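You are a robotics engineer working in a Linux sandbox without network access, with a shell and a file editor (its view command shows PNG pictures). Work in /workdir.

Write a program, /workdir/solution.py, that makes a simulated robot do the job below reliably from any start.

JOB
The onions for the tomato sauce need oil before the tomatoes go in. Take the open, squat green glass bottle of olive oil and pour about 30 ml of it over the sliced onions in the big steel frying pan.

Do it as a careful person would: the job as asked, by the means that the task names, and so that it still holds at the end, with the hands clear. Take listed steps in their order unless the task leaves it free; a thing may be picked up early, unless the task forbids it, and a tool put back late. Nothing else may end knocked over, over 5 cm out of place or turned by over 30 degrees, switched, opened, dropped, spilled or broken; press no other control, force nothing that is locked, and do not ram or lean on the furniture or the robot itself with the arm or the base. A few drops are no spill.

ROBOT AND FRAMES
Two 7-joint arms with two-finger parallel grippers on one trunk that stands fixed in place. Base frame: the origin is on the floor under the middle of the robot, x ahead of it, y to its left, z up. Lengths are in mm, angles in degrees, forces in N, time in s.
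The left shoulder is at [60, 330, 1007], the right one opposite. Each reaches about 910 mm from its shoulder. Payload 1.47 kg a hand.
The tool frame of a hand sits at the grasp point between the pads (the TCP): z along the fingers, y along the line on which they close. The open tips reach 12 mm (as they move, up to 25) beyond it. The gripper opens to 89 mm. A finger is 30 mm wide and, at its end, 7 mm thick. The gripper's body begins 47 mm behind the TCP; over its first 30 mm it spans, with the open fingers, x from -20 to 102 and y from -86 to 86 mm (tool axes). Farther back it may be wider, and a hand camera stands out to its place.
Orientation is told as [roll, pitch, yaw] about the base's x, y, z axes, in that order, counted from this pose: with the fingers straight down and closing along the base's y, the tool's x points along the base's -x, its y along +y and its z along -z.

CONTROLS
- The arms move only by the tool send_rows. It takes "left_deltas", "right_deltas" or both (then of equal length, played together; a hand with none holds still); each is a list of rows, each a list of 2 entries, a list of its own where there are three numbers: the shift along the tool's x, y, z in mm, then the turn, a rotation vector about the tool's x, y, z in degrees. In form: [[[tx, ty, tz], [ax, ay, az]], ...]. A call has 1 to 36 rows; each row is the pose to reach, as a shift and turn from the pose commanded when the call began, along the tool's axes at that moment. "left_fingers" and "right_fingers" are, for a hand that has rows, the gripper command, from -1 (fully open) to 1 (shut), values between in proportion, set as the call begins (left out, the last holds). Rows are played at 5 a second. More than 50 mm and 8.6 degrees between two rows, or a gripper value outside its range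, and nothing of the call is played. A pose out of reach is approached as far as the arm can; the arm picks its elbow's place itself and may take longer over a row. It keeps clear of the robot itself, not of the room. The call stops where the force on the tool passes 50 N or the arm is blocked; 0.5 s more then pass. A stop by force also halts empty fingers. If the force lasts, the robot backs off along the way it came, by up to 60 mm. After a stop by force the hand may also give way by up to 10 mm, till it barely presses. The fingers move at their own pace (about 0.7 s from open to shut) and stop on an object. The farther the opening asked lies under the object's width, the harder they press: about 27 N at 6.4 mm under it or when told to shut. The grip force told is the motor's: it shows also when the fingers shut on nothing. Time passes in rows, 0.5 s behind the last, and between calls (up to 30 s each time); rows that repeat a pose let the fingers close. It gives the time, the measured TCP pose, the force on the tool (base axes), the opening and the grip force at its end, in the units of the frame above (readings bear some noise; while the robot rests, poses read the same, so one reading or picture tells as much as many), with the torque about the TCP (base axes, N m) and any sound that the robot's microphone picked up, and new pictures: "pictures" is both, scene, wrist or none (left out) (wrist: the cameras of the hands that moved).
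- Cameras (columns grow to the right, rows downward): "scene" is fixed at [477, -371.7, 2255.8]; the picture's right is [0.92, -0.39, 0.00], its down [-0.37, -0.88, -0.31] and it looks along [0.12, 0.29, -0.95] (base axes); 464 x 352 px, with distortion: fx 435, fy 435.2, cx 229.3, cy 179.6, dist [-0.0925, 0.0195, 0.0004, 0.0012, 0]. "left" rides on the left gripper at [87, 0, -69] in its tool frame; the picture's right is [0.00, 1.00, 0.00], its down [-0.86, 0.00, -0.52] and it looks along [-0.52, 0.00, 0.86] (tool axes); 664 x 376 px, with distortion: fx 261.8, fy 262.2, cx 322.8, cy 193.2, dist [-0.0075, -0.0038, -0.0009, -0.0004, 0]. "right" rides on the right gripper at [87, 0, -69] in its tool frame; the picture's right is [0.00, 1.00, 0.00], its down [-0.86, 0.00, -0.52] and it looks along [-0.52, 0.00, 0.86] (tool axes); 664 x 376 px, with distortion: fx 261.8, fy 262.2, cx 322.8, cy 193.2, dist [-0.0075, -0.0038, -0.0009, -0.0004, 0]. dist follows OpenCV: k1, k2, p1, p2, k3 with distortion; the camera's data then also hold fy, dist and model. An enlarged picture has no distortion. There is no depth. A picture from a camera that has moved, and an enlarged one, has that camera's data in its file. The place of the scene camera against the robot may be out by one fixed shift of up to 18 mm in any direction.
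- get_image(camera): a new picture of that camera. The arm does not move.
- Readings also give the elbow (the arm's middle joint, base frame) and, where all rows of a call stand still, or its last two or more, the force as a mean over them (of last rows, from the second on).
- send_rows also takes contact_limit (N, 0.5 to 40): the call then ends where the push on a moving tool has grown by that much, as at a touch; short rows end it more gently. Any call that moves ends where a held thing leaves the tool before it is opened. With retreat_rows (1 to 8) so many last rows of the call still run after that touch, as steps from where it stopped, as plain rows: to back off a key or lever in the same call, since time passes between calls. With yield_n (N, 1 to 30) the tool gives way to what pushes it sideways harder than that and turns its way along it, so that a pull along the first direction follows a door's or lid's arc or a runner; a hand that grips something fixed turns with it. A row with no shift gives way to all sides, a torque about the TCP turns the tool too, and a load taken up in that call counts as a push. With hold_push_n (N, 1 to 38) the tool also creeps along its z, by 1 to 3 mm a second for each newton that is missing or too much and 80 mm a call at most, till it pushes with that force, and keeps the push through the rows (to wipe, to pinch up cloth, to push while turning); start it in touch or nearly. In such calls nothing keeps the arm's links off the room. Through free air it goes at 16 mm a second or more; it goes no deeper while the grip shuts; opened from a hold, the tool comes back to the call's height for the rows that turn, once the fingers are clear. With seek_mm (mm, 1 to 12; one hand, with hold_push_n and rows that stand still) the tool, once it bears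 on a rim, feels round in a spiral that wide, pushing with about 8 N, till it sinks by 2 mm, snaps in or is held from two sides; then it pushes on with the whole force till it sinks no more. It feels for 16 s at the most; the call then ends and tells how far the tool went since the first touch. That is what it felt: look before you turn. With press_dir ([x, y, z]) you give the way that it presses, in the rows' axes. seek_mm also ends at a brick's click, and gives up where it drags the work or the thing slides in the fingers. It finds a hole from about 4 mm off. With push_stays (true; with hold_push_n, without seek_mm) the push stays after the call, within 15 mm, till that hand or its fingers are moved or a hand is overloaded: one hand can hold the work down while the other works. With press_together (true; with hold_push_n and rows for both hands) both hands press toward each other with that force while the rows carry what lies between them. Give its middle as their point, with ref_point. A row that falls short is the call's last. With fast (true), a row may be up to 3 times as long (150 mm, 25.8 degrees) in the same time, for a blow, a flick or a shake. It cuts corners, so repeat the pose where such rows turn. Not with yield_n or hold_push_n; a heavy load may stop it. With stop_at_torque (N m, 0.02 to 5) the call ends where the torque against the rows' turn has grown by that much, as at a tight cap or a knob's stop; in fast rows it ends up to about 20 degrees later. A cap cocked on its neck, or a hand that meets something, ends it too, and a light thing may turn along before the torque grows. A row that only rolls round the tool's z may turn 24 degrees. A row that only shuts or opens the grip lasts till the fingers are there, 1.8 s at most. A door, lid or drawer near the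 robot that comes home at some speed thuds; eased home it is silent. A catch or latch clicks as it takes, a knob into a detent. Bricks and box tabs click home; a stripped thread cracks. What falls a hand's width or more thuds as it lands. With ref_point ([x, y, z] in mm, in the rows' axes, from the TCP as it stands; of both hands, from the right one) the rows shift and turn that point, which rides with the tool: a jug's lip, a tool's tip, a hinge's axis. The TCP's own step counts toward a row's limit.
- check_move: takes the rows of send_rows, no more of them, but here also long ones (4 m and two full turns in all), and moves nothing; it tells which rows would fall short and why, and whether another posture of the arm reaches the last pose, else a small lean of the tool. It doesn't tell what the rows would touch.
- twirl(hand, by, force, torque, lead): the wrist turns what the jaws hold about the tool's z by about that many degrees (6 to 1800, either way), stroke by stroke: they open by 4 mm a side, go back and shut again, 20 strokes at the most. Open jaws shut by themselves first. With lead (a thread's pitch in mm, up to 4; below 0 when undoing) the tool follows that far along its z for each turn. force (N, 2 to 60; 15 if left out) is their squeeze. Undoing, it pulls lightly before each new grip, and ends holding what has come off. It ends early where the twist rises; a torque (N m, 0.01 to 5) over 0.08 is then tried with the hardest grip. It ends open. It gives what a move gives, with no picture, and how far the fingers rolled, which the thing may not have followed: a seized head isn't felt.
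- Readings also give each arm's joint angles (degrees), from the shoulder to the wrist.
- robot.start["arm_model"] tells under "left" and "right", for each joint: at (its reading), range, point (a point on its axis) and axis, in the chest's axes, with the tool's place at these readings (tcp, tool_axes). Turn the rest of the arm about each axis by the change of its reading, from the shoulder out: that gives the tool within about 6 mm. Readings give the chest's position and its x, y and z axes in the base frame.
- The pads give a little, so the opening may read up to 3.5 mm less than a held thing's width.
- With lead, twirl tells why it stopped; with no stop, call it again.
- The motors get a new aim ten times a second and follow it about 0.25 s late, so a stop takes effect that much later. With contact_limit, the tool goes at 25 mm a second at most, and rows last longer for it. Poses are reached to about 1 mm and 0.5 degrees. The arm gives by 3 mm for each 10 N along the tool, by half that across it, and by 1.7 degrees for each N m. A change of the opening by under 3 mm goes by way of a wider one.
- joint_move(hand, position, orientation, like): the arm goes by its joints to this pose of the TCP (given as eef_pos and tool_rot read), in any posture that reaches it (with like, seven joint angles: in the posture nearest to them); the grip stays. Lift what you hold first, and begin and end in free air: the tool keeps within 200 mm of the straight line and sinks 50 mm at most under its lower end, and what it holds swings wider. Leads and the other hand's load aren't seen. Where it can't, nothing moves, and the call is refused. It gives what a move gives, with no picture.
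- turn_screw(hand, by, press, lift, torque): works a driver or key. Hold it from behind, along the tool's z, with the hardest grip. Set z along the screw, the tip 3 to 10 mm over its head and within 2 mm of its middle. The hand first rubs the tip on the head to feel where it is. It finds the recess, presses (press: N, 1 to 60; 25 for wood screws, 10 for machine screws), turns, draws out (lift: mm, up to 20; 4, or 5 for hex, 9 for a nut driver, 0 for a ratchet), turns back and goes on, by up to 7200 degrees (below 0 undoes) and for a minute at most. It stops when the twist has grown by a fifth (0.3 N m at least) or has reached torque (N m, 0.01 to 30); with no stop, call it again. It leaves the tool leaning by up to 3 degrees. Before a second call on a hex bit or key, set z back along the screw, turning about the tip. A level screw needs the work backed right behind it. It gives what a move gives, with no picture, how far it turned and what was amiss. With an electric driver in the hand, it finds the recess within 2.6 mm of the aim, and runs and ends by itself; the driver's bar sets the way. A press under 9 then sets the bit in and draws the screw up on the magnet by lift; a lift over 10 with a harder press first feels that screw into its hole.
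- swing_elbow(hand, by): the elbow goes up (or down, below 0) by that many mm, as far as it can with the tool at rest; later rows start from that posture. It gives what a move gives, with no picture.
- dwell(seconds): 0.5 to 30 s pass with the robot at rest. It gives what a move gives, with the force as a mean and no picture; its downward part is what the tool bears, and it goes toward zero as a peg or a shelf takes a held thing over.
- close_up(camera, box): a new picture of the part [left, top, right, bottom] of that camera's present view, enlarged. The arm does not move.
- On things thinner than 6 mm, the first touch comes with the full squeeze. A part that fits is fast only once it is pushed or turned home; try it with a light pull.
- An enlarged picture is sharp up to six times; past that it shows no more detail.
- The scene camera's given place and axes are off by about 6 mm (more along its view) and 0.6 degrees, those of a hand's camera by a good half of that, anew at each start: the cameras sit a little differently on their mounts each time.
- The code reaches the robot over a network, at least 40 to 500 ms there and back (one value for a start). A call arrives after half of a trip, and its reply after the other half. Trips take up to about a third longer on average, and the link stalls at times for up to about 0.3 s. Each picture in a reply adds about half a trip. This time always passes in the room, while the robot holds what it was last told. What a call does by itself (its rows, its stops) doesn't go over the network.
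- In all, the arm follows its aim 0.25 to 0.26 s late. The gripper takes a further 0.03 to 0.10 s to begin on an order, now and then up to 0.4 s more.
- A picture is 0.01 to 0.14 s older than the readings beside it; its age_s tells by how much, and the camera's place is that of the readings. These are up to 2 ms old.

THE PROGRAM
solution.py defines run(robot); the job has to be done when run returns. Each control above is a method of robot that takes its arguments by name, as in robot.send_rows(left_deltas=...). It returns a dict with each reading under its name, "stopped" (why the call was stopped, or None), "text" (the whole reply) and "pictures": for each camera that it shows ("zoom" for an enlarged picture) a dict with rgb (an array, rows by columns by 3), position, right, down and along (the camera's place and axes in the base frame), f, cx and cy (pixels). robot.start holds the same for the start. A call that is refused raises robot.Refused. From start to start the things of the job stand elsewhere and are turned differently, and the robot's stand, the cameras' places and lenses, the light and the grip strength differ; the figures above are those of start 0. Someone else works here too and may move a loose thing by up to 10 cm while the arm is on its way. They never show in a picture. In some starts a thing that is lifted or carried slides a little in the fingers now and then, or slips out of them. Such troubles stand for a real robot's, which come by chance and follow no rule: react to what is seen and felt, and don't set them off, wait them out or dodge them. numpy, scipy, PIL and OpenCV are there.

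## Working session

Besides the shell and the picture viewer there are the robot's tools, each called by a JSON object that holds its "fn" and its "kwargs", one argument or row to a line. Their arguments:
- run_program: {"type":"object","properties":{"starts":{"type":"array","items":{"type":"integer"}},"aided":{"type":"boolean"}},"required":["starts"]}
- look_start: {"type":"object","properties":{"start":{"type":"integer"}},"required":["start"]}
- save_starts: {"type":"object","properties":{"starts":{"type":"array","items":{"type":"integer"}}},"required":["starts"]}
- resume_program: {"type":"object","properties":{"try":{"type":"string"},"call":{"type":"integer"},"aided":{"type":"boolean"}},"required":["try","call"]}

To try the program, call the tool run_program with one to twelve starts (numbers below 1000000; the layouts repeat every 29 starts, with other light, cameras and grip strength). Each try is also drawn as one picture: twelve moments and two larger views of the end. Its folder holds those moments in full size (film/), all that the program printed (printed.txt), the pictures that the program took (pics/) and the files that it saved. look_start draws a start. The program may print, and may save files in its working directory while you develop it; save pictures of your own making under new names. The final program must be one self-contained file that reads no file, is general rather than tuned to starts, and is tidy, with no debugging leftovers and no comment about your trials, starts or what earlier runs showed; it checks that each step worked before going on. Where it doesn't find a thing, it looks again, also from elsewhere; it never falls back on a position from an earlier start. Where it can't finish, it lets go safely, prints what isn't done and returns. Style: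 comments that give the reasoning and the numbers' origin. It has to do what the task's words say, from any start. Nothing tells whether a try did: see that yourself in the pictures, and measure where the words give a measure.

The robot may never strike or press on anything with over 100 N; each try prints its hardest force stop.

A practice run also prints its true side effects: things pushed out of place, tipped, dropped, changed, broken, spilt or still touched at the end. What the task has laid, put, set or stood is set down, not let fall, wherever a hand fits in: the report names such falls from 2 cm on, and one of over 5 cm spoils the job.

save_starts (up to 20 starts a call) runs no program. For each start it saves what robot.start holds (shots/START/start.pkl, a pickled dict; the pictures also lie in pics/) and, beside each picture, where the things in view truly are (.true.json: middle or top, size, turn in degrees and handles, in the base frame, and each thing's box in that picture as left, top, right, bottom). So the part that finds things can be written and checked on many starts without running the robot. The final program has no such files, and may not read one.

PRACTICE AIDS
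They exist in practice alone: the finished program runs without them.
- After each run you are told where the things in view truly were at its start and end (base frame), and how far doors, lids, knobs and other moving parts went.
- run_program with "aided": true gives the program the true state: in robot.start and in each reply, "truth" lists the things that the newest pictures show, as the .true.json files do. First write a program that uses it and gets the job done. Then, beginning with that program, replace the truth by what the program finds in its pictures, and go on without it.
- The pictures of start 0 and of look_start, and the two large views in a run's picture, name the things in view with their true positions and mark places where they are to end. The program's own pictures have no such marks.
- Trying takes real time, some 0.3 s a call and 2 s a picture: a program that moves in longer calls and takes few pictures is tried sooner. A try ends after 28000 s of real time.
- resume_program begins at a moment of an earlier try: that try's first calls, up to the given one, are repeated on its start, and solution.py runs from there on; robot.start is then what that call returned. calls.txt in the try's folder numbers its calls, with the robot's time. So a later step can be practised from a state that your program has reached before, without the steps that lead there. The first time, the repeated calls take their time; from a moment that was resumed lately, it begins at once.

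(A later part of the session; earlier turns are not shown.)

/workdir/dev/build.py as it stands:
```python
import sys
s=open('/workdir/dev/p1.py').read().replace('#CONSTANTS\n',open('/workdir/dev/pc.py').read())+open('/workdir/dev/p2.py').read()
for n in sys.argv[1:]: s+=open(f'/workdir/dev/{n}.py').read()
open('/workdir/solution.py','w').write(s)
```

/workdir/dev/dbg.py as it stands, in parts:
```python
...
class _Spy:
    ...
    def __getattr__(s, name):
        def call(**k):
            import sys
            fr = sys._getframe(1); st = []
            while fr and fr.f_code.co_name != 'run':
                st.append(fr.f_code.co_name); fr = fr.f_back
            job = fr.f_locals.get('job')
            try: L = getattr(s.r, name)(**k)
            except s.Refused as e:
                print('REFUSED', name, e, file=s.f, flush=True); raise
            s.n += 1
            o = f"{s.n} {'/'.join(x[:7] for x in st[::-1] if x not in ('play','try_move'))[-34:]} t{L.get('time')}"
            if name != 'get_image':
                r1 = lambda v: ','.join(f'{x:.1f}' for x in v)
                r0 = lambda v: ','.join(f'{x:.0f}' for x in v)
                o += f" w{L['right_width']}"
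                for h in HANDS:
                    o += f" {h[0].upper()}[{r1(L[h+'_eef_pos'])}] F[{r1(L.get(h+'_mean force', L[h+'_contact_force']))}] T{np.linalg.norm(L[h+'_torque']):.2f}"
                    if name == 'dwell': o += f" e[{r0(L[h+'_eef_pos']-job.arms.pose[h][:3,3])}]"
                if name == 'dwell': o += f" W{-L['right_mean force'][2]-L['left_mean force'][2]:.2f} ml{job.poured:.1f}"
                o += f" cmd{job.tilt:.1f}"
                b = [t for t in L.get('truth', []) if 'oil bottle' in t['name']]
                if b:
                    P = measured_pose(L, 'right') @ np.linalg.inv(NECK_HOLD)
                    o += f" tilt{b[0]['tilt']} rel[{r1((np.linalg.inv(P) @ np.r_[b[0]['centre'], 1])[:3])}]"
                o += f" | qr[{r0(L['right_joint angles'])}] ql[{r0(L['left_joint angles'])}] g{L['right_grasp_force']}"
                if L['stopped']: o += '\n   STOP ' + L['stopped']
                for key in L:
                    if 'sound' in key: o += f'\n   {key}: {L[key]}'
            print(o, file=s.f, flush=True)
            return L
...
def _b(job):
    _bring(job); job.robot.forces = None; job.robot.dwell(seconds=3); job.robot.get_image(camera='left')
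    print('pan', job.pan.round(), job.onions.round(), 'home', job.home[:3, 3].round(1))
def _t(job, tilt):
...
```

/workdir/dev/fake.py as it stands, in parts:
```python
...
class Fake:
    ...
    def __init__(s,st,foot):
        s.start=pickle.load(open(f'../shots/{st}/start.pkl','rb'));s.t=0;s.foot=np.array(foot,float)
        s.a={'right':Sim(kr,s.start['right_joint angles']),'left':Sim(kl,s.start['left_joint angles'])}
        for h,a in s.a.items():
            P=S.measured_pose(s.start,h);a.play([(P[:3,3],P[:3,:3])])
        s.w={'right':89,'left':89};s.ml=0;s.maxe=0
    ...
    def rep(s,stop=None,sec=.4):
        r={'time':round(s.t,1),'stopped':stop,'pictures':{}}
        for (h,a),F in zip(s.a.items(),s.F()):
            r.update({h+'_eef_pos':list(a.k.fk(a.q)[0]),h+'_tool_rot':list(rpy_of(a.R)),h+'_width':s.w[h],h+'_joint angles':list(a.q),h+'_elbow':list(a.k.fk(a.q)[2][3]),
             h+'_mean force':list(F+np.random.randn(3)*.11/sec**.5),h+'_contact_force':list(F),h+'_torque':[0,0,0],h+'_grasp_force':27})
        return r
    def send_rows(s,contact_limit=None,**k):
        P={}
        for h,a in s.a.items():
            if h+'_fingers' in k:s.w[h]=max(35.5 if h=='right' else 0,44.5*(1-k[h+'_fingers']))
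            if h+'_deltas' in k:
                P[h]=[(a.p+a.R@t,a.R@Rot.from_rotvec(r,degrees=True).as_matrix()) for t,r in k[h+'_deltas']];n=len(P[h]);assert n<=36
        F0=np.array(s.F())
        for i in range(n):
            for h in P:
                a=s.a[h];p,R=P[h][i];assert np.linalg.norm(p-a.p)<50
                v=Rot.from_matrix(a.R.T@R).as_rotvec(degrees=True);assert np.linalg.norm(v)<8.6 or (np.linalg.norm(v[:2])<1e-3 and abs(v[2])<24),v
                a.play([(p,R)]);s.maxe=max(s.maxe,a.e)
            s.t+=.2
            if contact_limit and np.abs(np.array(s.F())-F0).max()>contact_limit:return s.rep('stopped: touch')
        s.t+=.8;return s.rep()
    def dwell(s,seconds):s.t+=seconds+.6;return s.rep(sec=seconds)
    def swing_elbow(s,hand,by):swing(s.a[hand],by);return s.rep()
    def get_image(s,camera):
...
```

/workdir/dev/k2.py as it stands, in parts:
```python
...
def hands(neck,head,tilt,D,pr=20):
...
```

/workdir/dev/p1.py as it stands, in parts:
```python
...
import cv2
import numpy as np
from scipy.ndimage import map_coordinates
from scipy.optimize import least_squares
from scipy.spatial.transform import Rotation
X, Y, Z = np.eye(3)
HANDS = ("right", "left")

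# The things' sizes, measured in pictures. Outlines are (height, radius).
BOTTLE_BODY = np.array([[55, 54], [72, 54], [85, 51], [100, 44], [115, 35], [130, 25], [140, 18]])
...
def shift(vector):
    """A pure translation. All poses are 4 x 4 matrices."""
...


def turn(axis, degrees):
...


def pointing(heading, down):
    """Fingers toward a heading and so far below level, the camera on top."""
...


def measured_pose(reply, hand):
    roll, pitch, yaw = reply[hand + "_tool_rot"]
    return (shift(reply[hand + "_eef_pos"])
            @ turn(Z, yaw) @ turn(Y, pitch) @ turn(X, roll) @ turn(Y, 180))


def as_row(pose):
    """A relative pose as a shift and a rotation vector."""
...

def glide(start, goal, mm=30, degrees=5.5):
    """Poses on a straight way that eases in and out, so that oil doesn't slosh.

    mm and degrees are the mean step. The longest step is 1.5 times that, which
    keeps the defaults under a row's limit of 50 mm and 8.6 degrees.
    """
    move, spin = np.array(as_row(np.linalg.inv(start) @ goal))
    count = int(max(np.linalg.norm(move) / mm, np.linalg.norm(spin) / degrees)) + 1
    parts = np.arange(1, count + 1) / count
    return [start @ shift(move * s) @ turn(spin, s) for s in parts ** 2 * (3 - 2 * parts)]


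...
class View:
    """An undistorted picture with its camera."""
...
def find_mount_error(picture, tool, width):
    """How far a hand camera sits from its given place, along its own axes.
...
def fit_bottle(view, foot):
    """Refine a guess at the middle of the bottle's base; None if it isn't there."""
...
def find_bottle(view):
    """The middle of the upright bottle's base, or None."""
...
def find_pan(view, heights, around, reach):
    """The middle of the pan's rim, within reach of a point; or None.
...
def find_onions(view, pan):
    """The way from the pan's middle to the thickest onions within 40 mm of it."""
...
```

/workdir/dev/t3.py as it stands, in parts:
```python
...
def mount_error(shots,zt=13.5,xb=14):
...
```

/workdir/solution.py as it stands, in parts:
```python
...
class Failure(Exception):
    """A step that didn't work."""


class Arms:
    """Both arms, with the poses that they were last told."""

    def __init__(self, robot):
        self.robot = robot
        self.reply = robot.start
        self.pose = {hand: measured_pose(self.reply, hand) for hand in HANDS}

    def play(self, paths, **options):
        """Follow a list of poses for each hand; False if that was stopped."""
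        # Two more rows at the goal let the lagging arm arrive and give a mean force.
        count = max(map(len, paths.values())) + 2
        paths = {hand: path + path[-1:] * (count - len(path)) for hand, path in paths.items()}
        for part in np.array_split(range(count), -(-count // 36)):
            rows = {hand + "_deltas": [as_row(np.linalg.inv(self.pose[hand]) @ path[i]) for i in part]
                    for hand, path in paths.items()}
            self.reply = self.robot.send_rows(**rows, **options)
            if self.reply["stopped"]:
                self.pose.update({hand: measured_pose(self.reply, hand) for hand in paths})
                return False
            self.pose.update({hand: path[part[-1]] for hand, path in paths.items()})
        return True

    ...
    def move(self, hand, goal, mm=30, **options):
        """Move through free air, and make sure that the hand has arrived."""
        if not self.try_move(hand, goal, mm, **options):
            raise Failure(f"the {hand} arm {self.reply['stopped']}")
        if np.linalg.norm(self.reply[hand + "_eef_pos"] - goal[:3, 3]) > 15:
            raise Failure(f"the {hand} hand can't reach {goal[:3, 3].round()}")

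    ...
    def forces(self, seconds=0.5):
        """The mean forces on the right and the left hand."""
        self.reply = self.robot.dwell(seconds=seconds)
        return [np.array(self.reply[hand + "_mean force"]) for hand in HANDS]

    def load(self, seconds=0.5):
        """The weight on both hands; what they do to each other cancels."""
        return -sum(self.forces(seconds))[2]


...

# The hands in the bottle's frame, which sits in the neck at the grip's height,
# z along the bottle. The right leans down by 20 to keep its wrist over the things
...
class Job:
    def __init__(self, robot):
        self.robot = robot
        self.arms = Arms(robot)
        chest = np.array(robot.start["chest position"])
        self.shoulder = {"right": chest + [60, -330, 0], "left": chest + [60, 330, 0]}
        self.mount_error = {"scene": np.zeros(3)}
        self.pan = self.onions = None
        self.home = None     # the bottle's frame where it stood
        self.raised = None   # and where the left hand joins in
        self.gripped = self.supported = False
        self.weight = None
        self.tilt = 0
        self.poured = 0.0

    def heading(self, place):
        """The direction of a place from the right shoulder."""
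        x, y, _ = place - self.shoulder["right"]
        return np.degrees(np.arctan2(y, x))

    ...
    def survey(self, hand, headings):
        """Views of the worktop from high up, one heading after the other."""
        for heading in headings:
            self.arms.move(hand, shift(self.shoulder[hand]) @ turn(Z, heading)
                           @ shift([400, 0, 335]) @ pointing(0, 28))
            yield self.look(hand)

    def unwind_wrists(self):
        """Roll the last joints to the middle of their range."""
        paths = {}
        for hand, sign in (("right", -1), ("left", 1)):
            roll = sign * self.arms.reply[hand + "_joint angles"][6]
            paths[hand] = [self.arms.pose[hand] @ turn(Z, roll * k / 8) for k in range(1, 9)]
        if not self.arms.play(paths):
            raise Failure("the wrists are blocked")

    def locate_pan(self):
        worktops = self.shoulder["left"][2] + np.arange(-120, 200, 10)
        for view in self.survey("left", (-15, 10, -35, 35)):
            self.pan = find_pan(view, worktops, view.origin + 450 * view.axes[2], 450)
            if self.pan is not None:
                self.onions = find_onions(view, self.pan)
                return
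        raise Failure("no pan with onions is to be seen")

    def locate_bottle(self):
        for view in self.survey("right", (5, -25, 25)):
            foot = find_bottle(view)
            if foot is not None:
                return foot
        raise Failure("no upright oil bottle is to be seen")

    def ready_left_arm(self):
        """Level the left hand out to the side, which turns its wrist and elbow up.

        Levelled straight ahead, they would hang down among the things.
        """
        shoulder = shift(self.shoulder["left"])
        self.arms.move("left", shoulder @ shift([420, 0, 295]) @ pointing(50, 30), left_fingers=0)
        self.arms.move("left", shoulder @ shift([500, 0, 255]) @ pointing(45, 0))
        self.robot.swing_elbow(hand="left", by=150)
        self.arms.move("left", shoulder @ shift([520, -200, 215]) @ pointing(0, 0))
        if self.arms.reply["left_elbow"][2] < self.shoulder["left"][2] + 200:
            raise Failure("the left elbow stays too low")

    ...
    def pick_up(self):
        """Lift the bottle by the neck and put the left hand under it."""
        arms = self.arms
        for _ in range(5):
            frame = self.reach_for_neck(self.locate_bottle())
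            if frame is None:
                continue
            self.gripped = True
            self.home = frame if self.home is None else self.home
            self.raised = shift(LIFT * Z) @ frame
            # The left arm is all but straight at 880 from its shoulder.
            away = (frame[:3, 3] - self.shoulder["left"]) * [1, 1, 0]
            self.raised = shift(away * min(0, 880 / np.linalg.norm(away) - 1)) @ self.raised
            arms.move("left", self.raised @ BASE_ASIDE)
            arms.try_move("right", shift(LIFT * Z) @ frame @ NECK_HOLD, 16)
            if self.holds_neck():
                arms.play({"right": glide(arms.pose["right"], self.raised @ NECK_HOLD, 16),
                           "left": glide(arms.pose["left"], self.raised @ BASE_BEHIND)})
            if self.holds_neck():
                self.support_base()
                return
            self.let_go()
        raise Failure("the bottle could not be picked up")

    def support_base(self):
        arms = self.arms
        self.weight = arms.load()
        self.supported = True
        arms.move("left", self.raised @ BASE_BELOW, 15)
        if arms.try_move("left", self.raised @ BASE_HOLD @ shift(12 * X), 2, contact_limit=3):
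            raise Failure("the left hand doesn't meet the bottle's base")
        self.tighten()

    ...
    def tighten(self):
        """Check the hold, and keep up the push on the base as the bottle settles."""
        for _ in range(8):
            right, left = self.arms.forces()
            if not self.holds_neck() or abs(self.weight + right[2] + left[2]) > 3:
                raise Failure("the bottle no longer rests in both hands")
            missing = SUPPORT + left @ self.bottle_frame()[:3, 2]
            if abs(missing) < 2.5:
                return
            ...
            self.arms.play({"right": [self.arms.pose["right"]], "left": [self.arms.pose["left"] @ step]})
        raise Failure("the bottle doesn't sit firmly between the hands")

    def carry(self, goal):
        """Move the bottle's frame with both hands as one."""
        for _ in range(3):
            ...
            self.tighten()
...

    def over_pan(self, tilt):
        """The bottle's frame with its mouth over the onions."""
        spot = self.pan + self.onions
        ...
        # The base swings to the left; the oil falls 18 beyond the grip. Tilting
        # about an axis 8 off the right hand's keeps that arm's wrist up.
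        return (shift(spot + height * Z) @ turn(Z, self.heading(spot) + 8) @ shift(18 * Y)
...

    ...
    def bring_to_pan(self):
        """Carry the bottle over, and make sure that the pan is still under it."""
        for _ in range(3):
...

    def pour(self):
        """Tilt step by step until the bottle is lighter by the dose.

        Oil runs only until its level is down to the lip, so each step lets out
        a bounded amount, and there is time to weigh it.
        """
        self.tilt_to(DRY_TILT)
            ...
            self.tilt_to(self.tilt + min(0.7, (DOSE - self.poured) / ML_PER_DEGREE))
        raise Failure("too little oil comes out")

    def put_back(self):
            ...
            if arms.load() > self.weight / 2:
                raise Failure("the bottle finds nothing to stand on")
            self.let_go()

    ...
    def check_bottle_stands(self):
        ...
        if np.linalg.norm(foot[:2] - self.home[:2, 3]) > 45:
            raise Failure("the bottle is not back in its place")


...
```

View /workdir/dev/m.png

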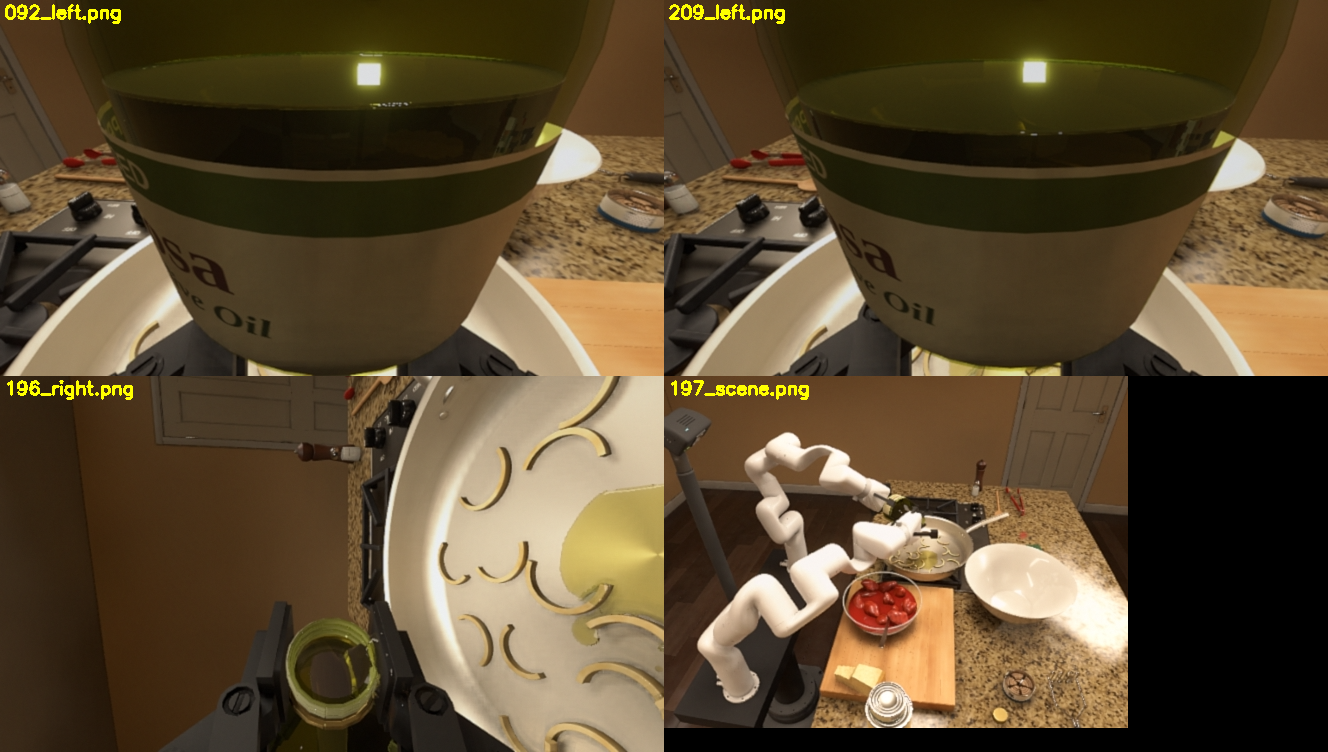

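```bash
cd /workdir/dev; cat > pc.py <<'E'

# The hold. At GRIP_HEIGHT the fingers' lower edge just meets the bottle's shoulder.
GRIP_HEIGHT = 156
NECK_WIDTHS = (31, 38)  # the neck is 35 thick, and the pads give by up to 3.5
LIFT = 200              # the left hand then passes over things as high as the neck
SUPPORT = 16            # push on the base: three times the 5 N that it bears when level

# The pour. The bottle's figures are measured; its shape sets them.
DOSE = 30                    # ml
OIL_WEIGHT = 0.91 * 9.81e-3  # N for each ml of olive oil
ONSET_TILT = 83              # the oil reaches the lip at this tilt ...
ONSET_WEIGHT = 8.5           # ... when the bottle weighs this much
ML_PER_DEGREE = 22           # of further tilt
WEIGHING = 5                 # s
WEIGHING_NOISE = 0.07        # N: 0.5 N a reading, 100 readings, two hands
WEIGHINGS = 18               # bring that noise down to 2 ml
E
cat > p2.py <<'E'

# -------------------------------------------------------------------- moving

class Failure(Exception):
    """A step that didn't work."""


class Arms:
    """Both arms, with the poses that they were last told."""

    def __init__(self, robot):
        self.robot = robot
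        self.reply = robot.start
        self.pose = {}
        self.read_poses(*HANDS)

    def read_poses(self, *hands):
        """Count further moves from where the hands really are."""
        self.pose.update({hand: measured_pose(self.reply, hand) for hand in hands})

    def play(self, paths, **options):
        """Follow a list of poses for each hand; False if that was stopped."""
        # Two more rows at the goal let the lagging arm arrive.
        count = max(map(len, paths.values())) + 2
        paths = {hand: path + path[-1:] * (count - len(path)) for hand, path in paths.items()}
        for part in np.array_split(range(count), np.ceil(count / MAX_ROWS)):
            rows = {hand + "_deltas": [as_row(inv(self.pose[hand]) @ path[i]) for i in part]
                    for hand, path in paths.items()}
            self.reply = self.robot.send_rows(**rows, **options)
            if self.reply["stopped"]:
                self.read_poses(*paths)
                return False
            self.pose.update({hand: path[part[-1]] for hand, path in paths.items()})
        return True

    def try_move(self, hand, goal, mm=30, **options):
        return self.play({hand: glide(self.pose[hand], goal, mm)}, **options)

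    def move(self, hand, goal, mm=30, **options):
        """Move through free air, and make sure that the hand has arrived."""
        if not self.try_move(hand, goal, mm, **options):
            raise Failure(f"the {hand} arm {self.reply['stopped']}")
        if norm(self.reply[hand + "_eef_pos"] - goal[:3, 3]) > 20:
            raise Failure(f"the {hand} hand can't reach {goal[:3, 3].round()}")

    def lost_touch(self):
        """Whether the last call was stopped by a thing leaving a hand, not by force."""
        return "left the tool" in (self.reply["stopped"] or "")

    def fingers(self, hand, command):
        self.play({hand: [self.pose[hand]] * 4}, **{hand + "_fingers": command})

    def forces(self, seconds=0.5):
        """The mean forces on the right and the left hand."""
        self.reply = self.robot.dwell(seconds=seconds)
        return [np.array(self.reply.get(hand + "_mean force", self.reply[hand + "_contact_force"]))
                for hand in HANDS]

    def load(self, seconds=0.5):
        """The weight on both hands; what they do to each other cancels."""
        return -sum(self.forces(seconds))[2]


def steady_mean(loads):
    """The mean of weighings, without those that a jolt has spoilt."""
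    loads = np.sort(loads)
    return loads[abs(loads - loads[len(loads) // 2]) < 4 * WEIGHING_NOISE].mean()


# ------------------------------------------------------------------- the job

# The hands in the bottle's frame, which sits in the neck at the grip's height,
# z along the bottle. The right leans down by 20 to keep its wrist over the things
# around. The left lies under the base (15 is half a finger's width), turned toward
# its own shoulder. It leans up by what it sags under load. Its body, 47 behind the
# TCP, clears the bottle's radius of 55, and its tips reach past the middle.
NECK_HOLD = pointing(0, 20) @ shift(-6 * Z)
BASE_HOLD = shift(-(GRIP_HEIGHT + 15) * Z) @ pointing(-35, -1.5) @ shift(-12 * Z)
BASE_BELOW = shift(-20 * Z) @ BASE_HOLD  # room for a bottle that has slid down
BASE_BEHIND = BASE_BELOW @ shift(-90 * Z)
BASE_ASIDE = BASE_BELOW @ shift([0, -110, -110])  # clear of the open right hand

OPEN, HALF_OPEN, SHUT = -1, 0, 1


class Job:
    def __init__(self, robot):
        self.robot = robot
        self.arms = Arms(robot)
        chest = np.array(robot.start["chest position"])
        self.shoulder = {"right": chest + [60, -330, 0], "left": chest + [60, 330, 0]}
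        self.left_rest = shift(self.shoulder["left"] + [520, -200, 215]) @ pointing(0, 0)
        self.mount_error = {"scene": np.zeros(3)}
        self.pan = None        # the middle of its rim
        self.onions = None     # the way from there to where the oil should land
        self.home = None       # the bottle's frame where it stood
        self.raised = None     # and where the left hand joins and leaves it
        self.base_hold = None  # the left hand in that frame, while it supports the base
        self.tilt = 0
        self.poured = 0.0

    # Finding the things.

    def look(self, camera):
        picture = self.robot.get_image(camera=camera)["pictures"][camera]
        if camera not in self.mount_error:
            reply = self.arms.reply
            self.mount_error[camera] = find_mount_error(picture, measured_pose(reply, camera),
                                                        reply[camera + "_width"])
        return View(picture, self.mount_error[camera])

    def survey(self, hand, headings):
        """Views of the worktop from high up, one heading after the other."""
        for heading in headings:
            self.arms.move(hand, shift(self.shoulder[hand]) @ turn(Z, heading)
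                           @ shift([400, 0, 335]) @ pointing(0, 28))
            yield self.look(hand)

    def locate_pan(self):
        rim_heights = np.arange(850, 1200, 10)  # those of a pan on any kitchen hob
        for view in self.survey("left", (-15, 10, -35, 35)):
            self.pan = find_pan(view, rim_heights, view.origin + 450 * view.axes[2], 450)
            if self.pan is not None:
                self.onions = find_onions(view, self.pan)
                return
        raise Failure("no pan with onions is to be seen")

    def locate_bottle(self):
        for view in self.survey("right", (5, -20, 25)):
            foot = find_bottle(view)
            if foot is not None:
                return foot
        raise Failure("no upright oil bottle is to be seen")

    # Getting the arms ready.

    def unwind_wrists(self):
        """Roll the last joints to the middle of their range, in rows under 24 degrees."""
        paths = {}
        for hand, sign in (("right", -1), ("left", 1)):
            roll = sign * self.arms.reply[hand + "_joint angles"][6]
            paths[hand] = [self.arms.pose[hand] @ turn(Z, roll * k / 8) for k in range(1, 9)]
        if not self.arms.play(paths):
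            raise Failure("the wrists are blocked")

    def ready_left_arm(self):
        """Level the left hand out to the side, where its elbow can be swung up.

        Levelled straight ahead, wrist and elbow would hang down among the things.
        """
        shoulder = self.shoulder["left"]
        self.arms.move("left", shift(shoulder + [420, 0, 295]) @ pointing(50, 30),
                       left_fingers=HALF_OPEN)
        self.arms.move("left", shift(shoulder + [500, 0, 255]) @ pointing(45, 0))
        self.robot.swing_elbow(hand="left", by=150)
        self.arms.move("left", self.left_rest)
        if self.arms.reply["left_elbow"][2] < self.left_rest[2, 3]:
            raise Failure("the left elbow stays too low")

    # Taking the bottle.

    def heading(self, place):
        """The direction of a place from the right shoulder."""
        x, y, _ = place - self.shoulder["right"]
        return np.degrees(np.arctan2(y, x))

    def standing(self, foot):
        return shift(foot + GRIP_HEIGHT * Z) @ turn(Z, self.heading(foot))

    def holds_neck(self):
        return NECK_WIDTHS[0] < self.arms.reply["right_width"] < NECK_WIDTHS[1]

    def grip_neck(self, foot):
        """Close in look by look, and grip; the bottle's frame, or None.

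        The fingers stay higher than the bottle until the last look, so that
        they don't hit it if someone has moved it.
        """
        arms = self.arms
        arms.move("right", self.standing(foot) @ shift([-135, 0, 70]) @ NECK_HOLD)
        foot = find_bottle(self.look("right"))
        if foot is None:
            return None
        arms.move("right", self.standing(foot) @ shift([-22, 0, 58]) @ NECK_HOLD)
        arms.read_poses("right")
        seen = fit_bottle(self.look("right"), foot)
        if seen is None or norm(seen - foot) > 20:  # the two looks should agree
            return None
        if arms.try_move("right", self.standing(seen) @ NECK_HOLD, contact_limit=4):
            arms.fingers("right", SHUT)
            if self.holds_neck():
                return self.standing(seen)
        self.let_go()
        return None

    def let_go(self):
        self.arms.fingers("right", OPEN)
        self.arms.move("right", shift(65 * Z) @ self.arms.pose["right"] @ shift(-20 * Z))

    def lift(self, frame):
        """Raise the bottle and bring the left fingers under it; False if it slips out."""
        arms = self.arms
        lifted = shift(LIFT * Z) @ frame
        # The left arm is all but straight at 880 from its shoulder.
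        away = (frame[:3, 3] - self.shoulder["left"]) * [1, 1, 0]
        self.raised = shift(away * min(0, 880 / norm(away) - 1)) @ lifted
        arms.move("left", self.raised @ BASE_ASIDE)
        for hand, goal in (("right", lifted @ NECK_HOLD), ("right", self.raised @ NECK_HOLD),
                           ("left", self.raised @ BASE_BEHIND), ("left", self.raised @ BASE_BELOW)):
            arrived = arms.try_move(hand, goal, 16)
            if not self.holds_neck():
                return False
            if not arrived:
                raise Failure(f"the {hand} arm {arms.reply['stopped']}")
        return True

    def pick_up(self):
        for _ in range(6):
            frame = self.grip_neck(self.locate_bottle())
            if frame is None:
                continue
            if self.home is None:
                self.home = frame
            if self.lift(frame):
                return
            print("The bottle slipped out; looking for it again.")
            self.arms.move("left", self.raised @ BASE_ASIDE)
            self.let_go()
        raise Failure("the bottle could not be picked up")

    # Holding it with two hands.

    def support_base(self):
        """Feel for the base with the left hand, and clamp the bottle between the hands."""
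        arms = self.arms
        self.base_hold = BASE_HOLD
        if arms.try_move("left", shift(12 * Z) @ self.raised @ BASE_HOLD, 2, contact_limit=3):
            raise Failure("the left hand doesn't meet the bottle's base")
        found = NECK_HOLD @ inv(measured_pose(arms.reply, "right")) @ arms.pose["left"]
        # If the bottle has slid down, its mouth would pour onto the fingers.
        if BASE_HOLD[2, 3] - found[2, 3] > 4:
            self.regrip()
        self.base_hold = shift(8 * Z) @ BASE_HOLD
        self.carry(self.raised)
        if not self.tighten():
            raise Failure("the bottle doesn't sit firmly between the hands")

    def regrip(self):
        """Stand the bottle on the left fingers and raise its neck into a new grip."""
        self.arms.fingers("right", HALF_OPEN)
        # The left arm sags by 3 under the bottle.
        self.arms.try_move("left", shift(3 * Z) @ self.raised @ BASE_HOLD, 2)
        self.arms.fingers("right", SHUT)

    def bottle_frame(self):
        return self.arms.pose["right"] @ inv(NECK_HOLD)

    def carry(self, goal):
        """Move the bottle's frame with both hands as one."""
        for _ in range(6):
            frames = glide(self.bottle_frame(), goal, 15, 2)
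            arrived = self.arms.play({"right": [frame @ NECK_HOLD for frame in frames],
                                      "left": [frame @ self.base_hold for frame in frames]})
            if not self.holds_neck():
                raise Failure("the bottle has slipped out of the hands")
            if arrived:
                return
            # With the neck still held, a lost touch at the base does no harm.
            if not self.arms.lost_touch():
                break
        raise Failure(f"the arms {self.arms.reply['stopped']}")

    def tighten(self):
        """Keep up the push on the base, which holds it by friction; False if that fails."""
        frame = self.bottle_frame()
        for _ in range(10):
            _, on_left = self.arms.forces()
            missing = SUPPORT + on_left @ frame[:3, 2]
            if abs(missing) < 3:
                return True
            # Together the arms give by 1 to 2 mm for each newton; past 45 they
            # can't be pushing on the base any more.
            pushed = shift(np.clip(missing, -5, 5) * Z) @ self.base_hold
            if pushed[2, 3] - BASE_HOLD[2, 3] > 45:
                break
            self.base_hold = pushed
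            self.carry(frame)
        return False

    # Pouring.

    def over_pan(self, tilt):
        """The bottle's frame with its mouth over the onions."""
        spot = self.pan + self.onions
        # The base and the left hand, 215 down the bottle and 50 across it, stay
        # 40 over the rim.
        height = 40 + 215 * np.cos(np.radians(tilt)) + 50 * np.sin(np.radians(tilt))
        # The base swings to the left. The oil falls 30 to the right: the lip is 15
        # beyond the grip, and the push on the base bends the arm by as much. An
        # axis 8 degrees off the right hand's keeps that arm's wrist up.
        return (shift(spot + height * Z) @ turn(Z, self.heading(spot) + 8) @ shift(30 * Y)
                @ turn(X, tilt) @ turn(Z, -8))

    def bring_to_pan(self):
        """Carry the bottle over, and make sure that the pan is still under it."""
        for _ in range(3):
            self.carry(self.over_pan(0))
            sightings = (find_pan(self.look(camera), [self.pan[2]], self.pan, 150)
                         for camera in ("right", "scene"))
            pan = next((pan for pan in sightings if pan is not None), None)
            if pan is None:
                break
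            if norm(pan - self.pan) < 35:  # within the scene camera's error
                return
            self.pan = pan
        raise Failure("the pan is not to be seen under the bottle")

    def tilt_to(self, goal):
        """Tilt in stages, since the arms give differently at each angle."""
        rising = goal > self.tilt
        stages = int(np.ceil(abs(goal - self.tilt) / 22))
        for tilt in np.linspace(self.tilt, goal, stages + 1)[1:]:
            self.tilt = tilt
            self.carry(self.over_pan(tilt))
            if not self.tighten() and rising:
                raise Failure("the bottle doesn't sit firmly between the hands")

    def weigh_poured(self, full):
        """The oil that has left, weighed no longer than it takes to see that it's too little."""
        loads = []
        for count in range(1, WEIGHINGS + 1):
            loads.append(self.arms.load(WEIGHING))
            poured = (full - steady_mean(loads)) / OIL_WEIGHT
            doubt = 3 * WEIGHING_NOISE / OIL_WEIGHT / np.sqrt(count)
            if -doubt < poured < DOSE - doubt:
                break
        return poured

    def pour(self):
        """Tilt step by step until the bottle is lighter by the dose.

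        Oil runs only until its level is down to the lip, so each step lets out
        a bounded amount (13 ml for 0.6 degrees), and there is time to weigh it.
        """
        extra_oil = max(0, self.arms.load(WEIGHING) - ONSET_WEIGHT) / OIL_WEIGHT
        # Start 6 degrees short, twice what the bottle may lean in the hands.
        self.tilt_to(ONSET_TILT - extra_oil / ML_PER_DEGREE - 6)
        full = steady_mean([self.arms.load(WEIGHING) for _ in range(WEIGHINGS)])
        while DOSE - self.poured > 3:
            if self.tilt > 100:
                raise Failure("too little oil comes out")
            # Aim a little short: more can be poured, but nothing taken back.
            self.tilt_to(self.tilt + min(0.6, 0.8 * (DOSE - self.poured) / ML_PER_DEGREE))
            self.poured = self.weigh_poured(full)

    # Putting the bottle back.

    def withdraw_support(self):
        """Hand the weight back to the right hand, and see that it holds before leaving."""
        arms = self.arms
        for _ in range(4):
            arrived = arms.try_move("left", self.raised @ BASE_BELOW, 3)
            if not self.holds_neck():
                self.regrip()
            elif arrived:
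                self.base_hold = None
                arms.move("left", self.raised @ BASE_BEHIND)
                return
        raise Failure("the right hand can't take the bottle over")

    def set_down(self):
        """Lower the bottle onto its place until that bears it."""
        arms = self.arms
        for height in (LIFT, 20):
            arrived = arms.try_move("right", shift(height * Z) @ self.home @ NECK_HOLD, 16)
            if not self.holds_neck():
                print("The bottle slipped out over its place.")
                return
            if not arrived:
                raise Failure("the bottle's place is blocked")
        arms.try_move("right", shift(-15 * Z) @ self.home @ NECK_HOLD, 2, contact_limit=6)
        for _ in range(6):
            if arms.load() < 2:
                return
            arms.try_move("right", shift(-1.5 * Z) @ arms.pose["right"])
        raise Failure("the bottle finds nothing to stand on")

    def put_back(self):
        """Stand the bottle where it stood and clear the hands, however far the job got."""
        if self.home is None:
            return
        if self.base_hold is not None and self.holds_neck():
            self.tilt_to(0)
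            self.carry(self.raised)
            self.withdraw_support()
        self.arms.move("left", self.raised @ BASE_ASIDE)
        if self.holds_neck():
            self.set_down()
        self.let_go()
        self.arms.move("left", self.left_rest)
        if norm(self.locate_bottle()[:2] - self.home[:2, 3]) > 50:
            raise Failure("the bottle is not back in its place")


def run(robot):
    job = Job(robot)
    try:
        job.unwind_wrists()
        job.locate_pan()
        job.ready_left_arm()
        job.pick_up()
        job.support_base()
        job.bring_to_pan()
        job.pour()
    except (Failure, robot.Refused) as problem:
        print(f"The pouring isn't done: {problem}.")
    try:
        job.put_back()
    except (Failure, robot.Refused) as problem:
        print(f"The bottle isn't put back: {problem}.")
    print(f"Poured about {max(job.poured, 0):.0f} ml of oil.")
E
python - <<'E'
s=open('p1.py').read()
s=s.replace("np.linalg.inv(","inv(").replace("np.linalg.norm(","norm(")
s=s.replace("import numpy as np\n","import numpy as np\nfrom numpy.linalg import inv, norm\n").replace('HANDS = ("right", "left")\n','HANDS = ("right", "left")\nMAX_ROWS = 36  # of one call\n')
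open('p1.py','w').write(s)
s=open('dbg.py').read()
s=s.replace("job.robot.forces = None; ","").replace("""    print('pan',""","""    print(file=job.robot.f, *('pan',""").replace("job.home[:3, 3].round(1))","job.home[:3, 3].round(1)))")
open('dbg.py','w').write(s)
E
python build.py dbg; python fake.py "[[668,-268,980],[718,-268,980]]"
```

```text
Poured about 31 ml of oil.
[668, -268, 980] true 34.9 t 611 ik 0.0
Poured about 27 ml of oil.
[718, -268, 980] true 25.5 t 673 ik 0.0
```

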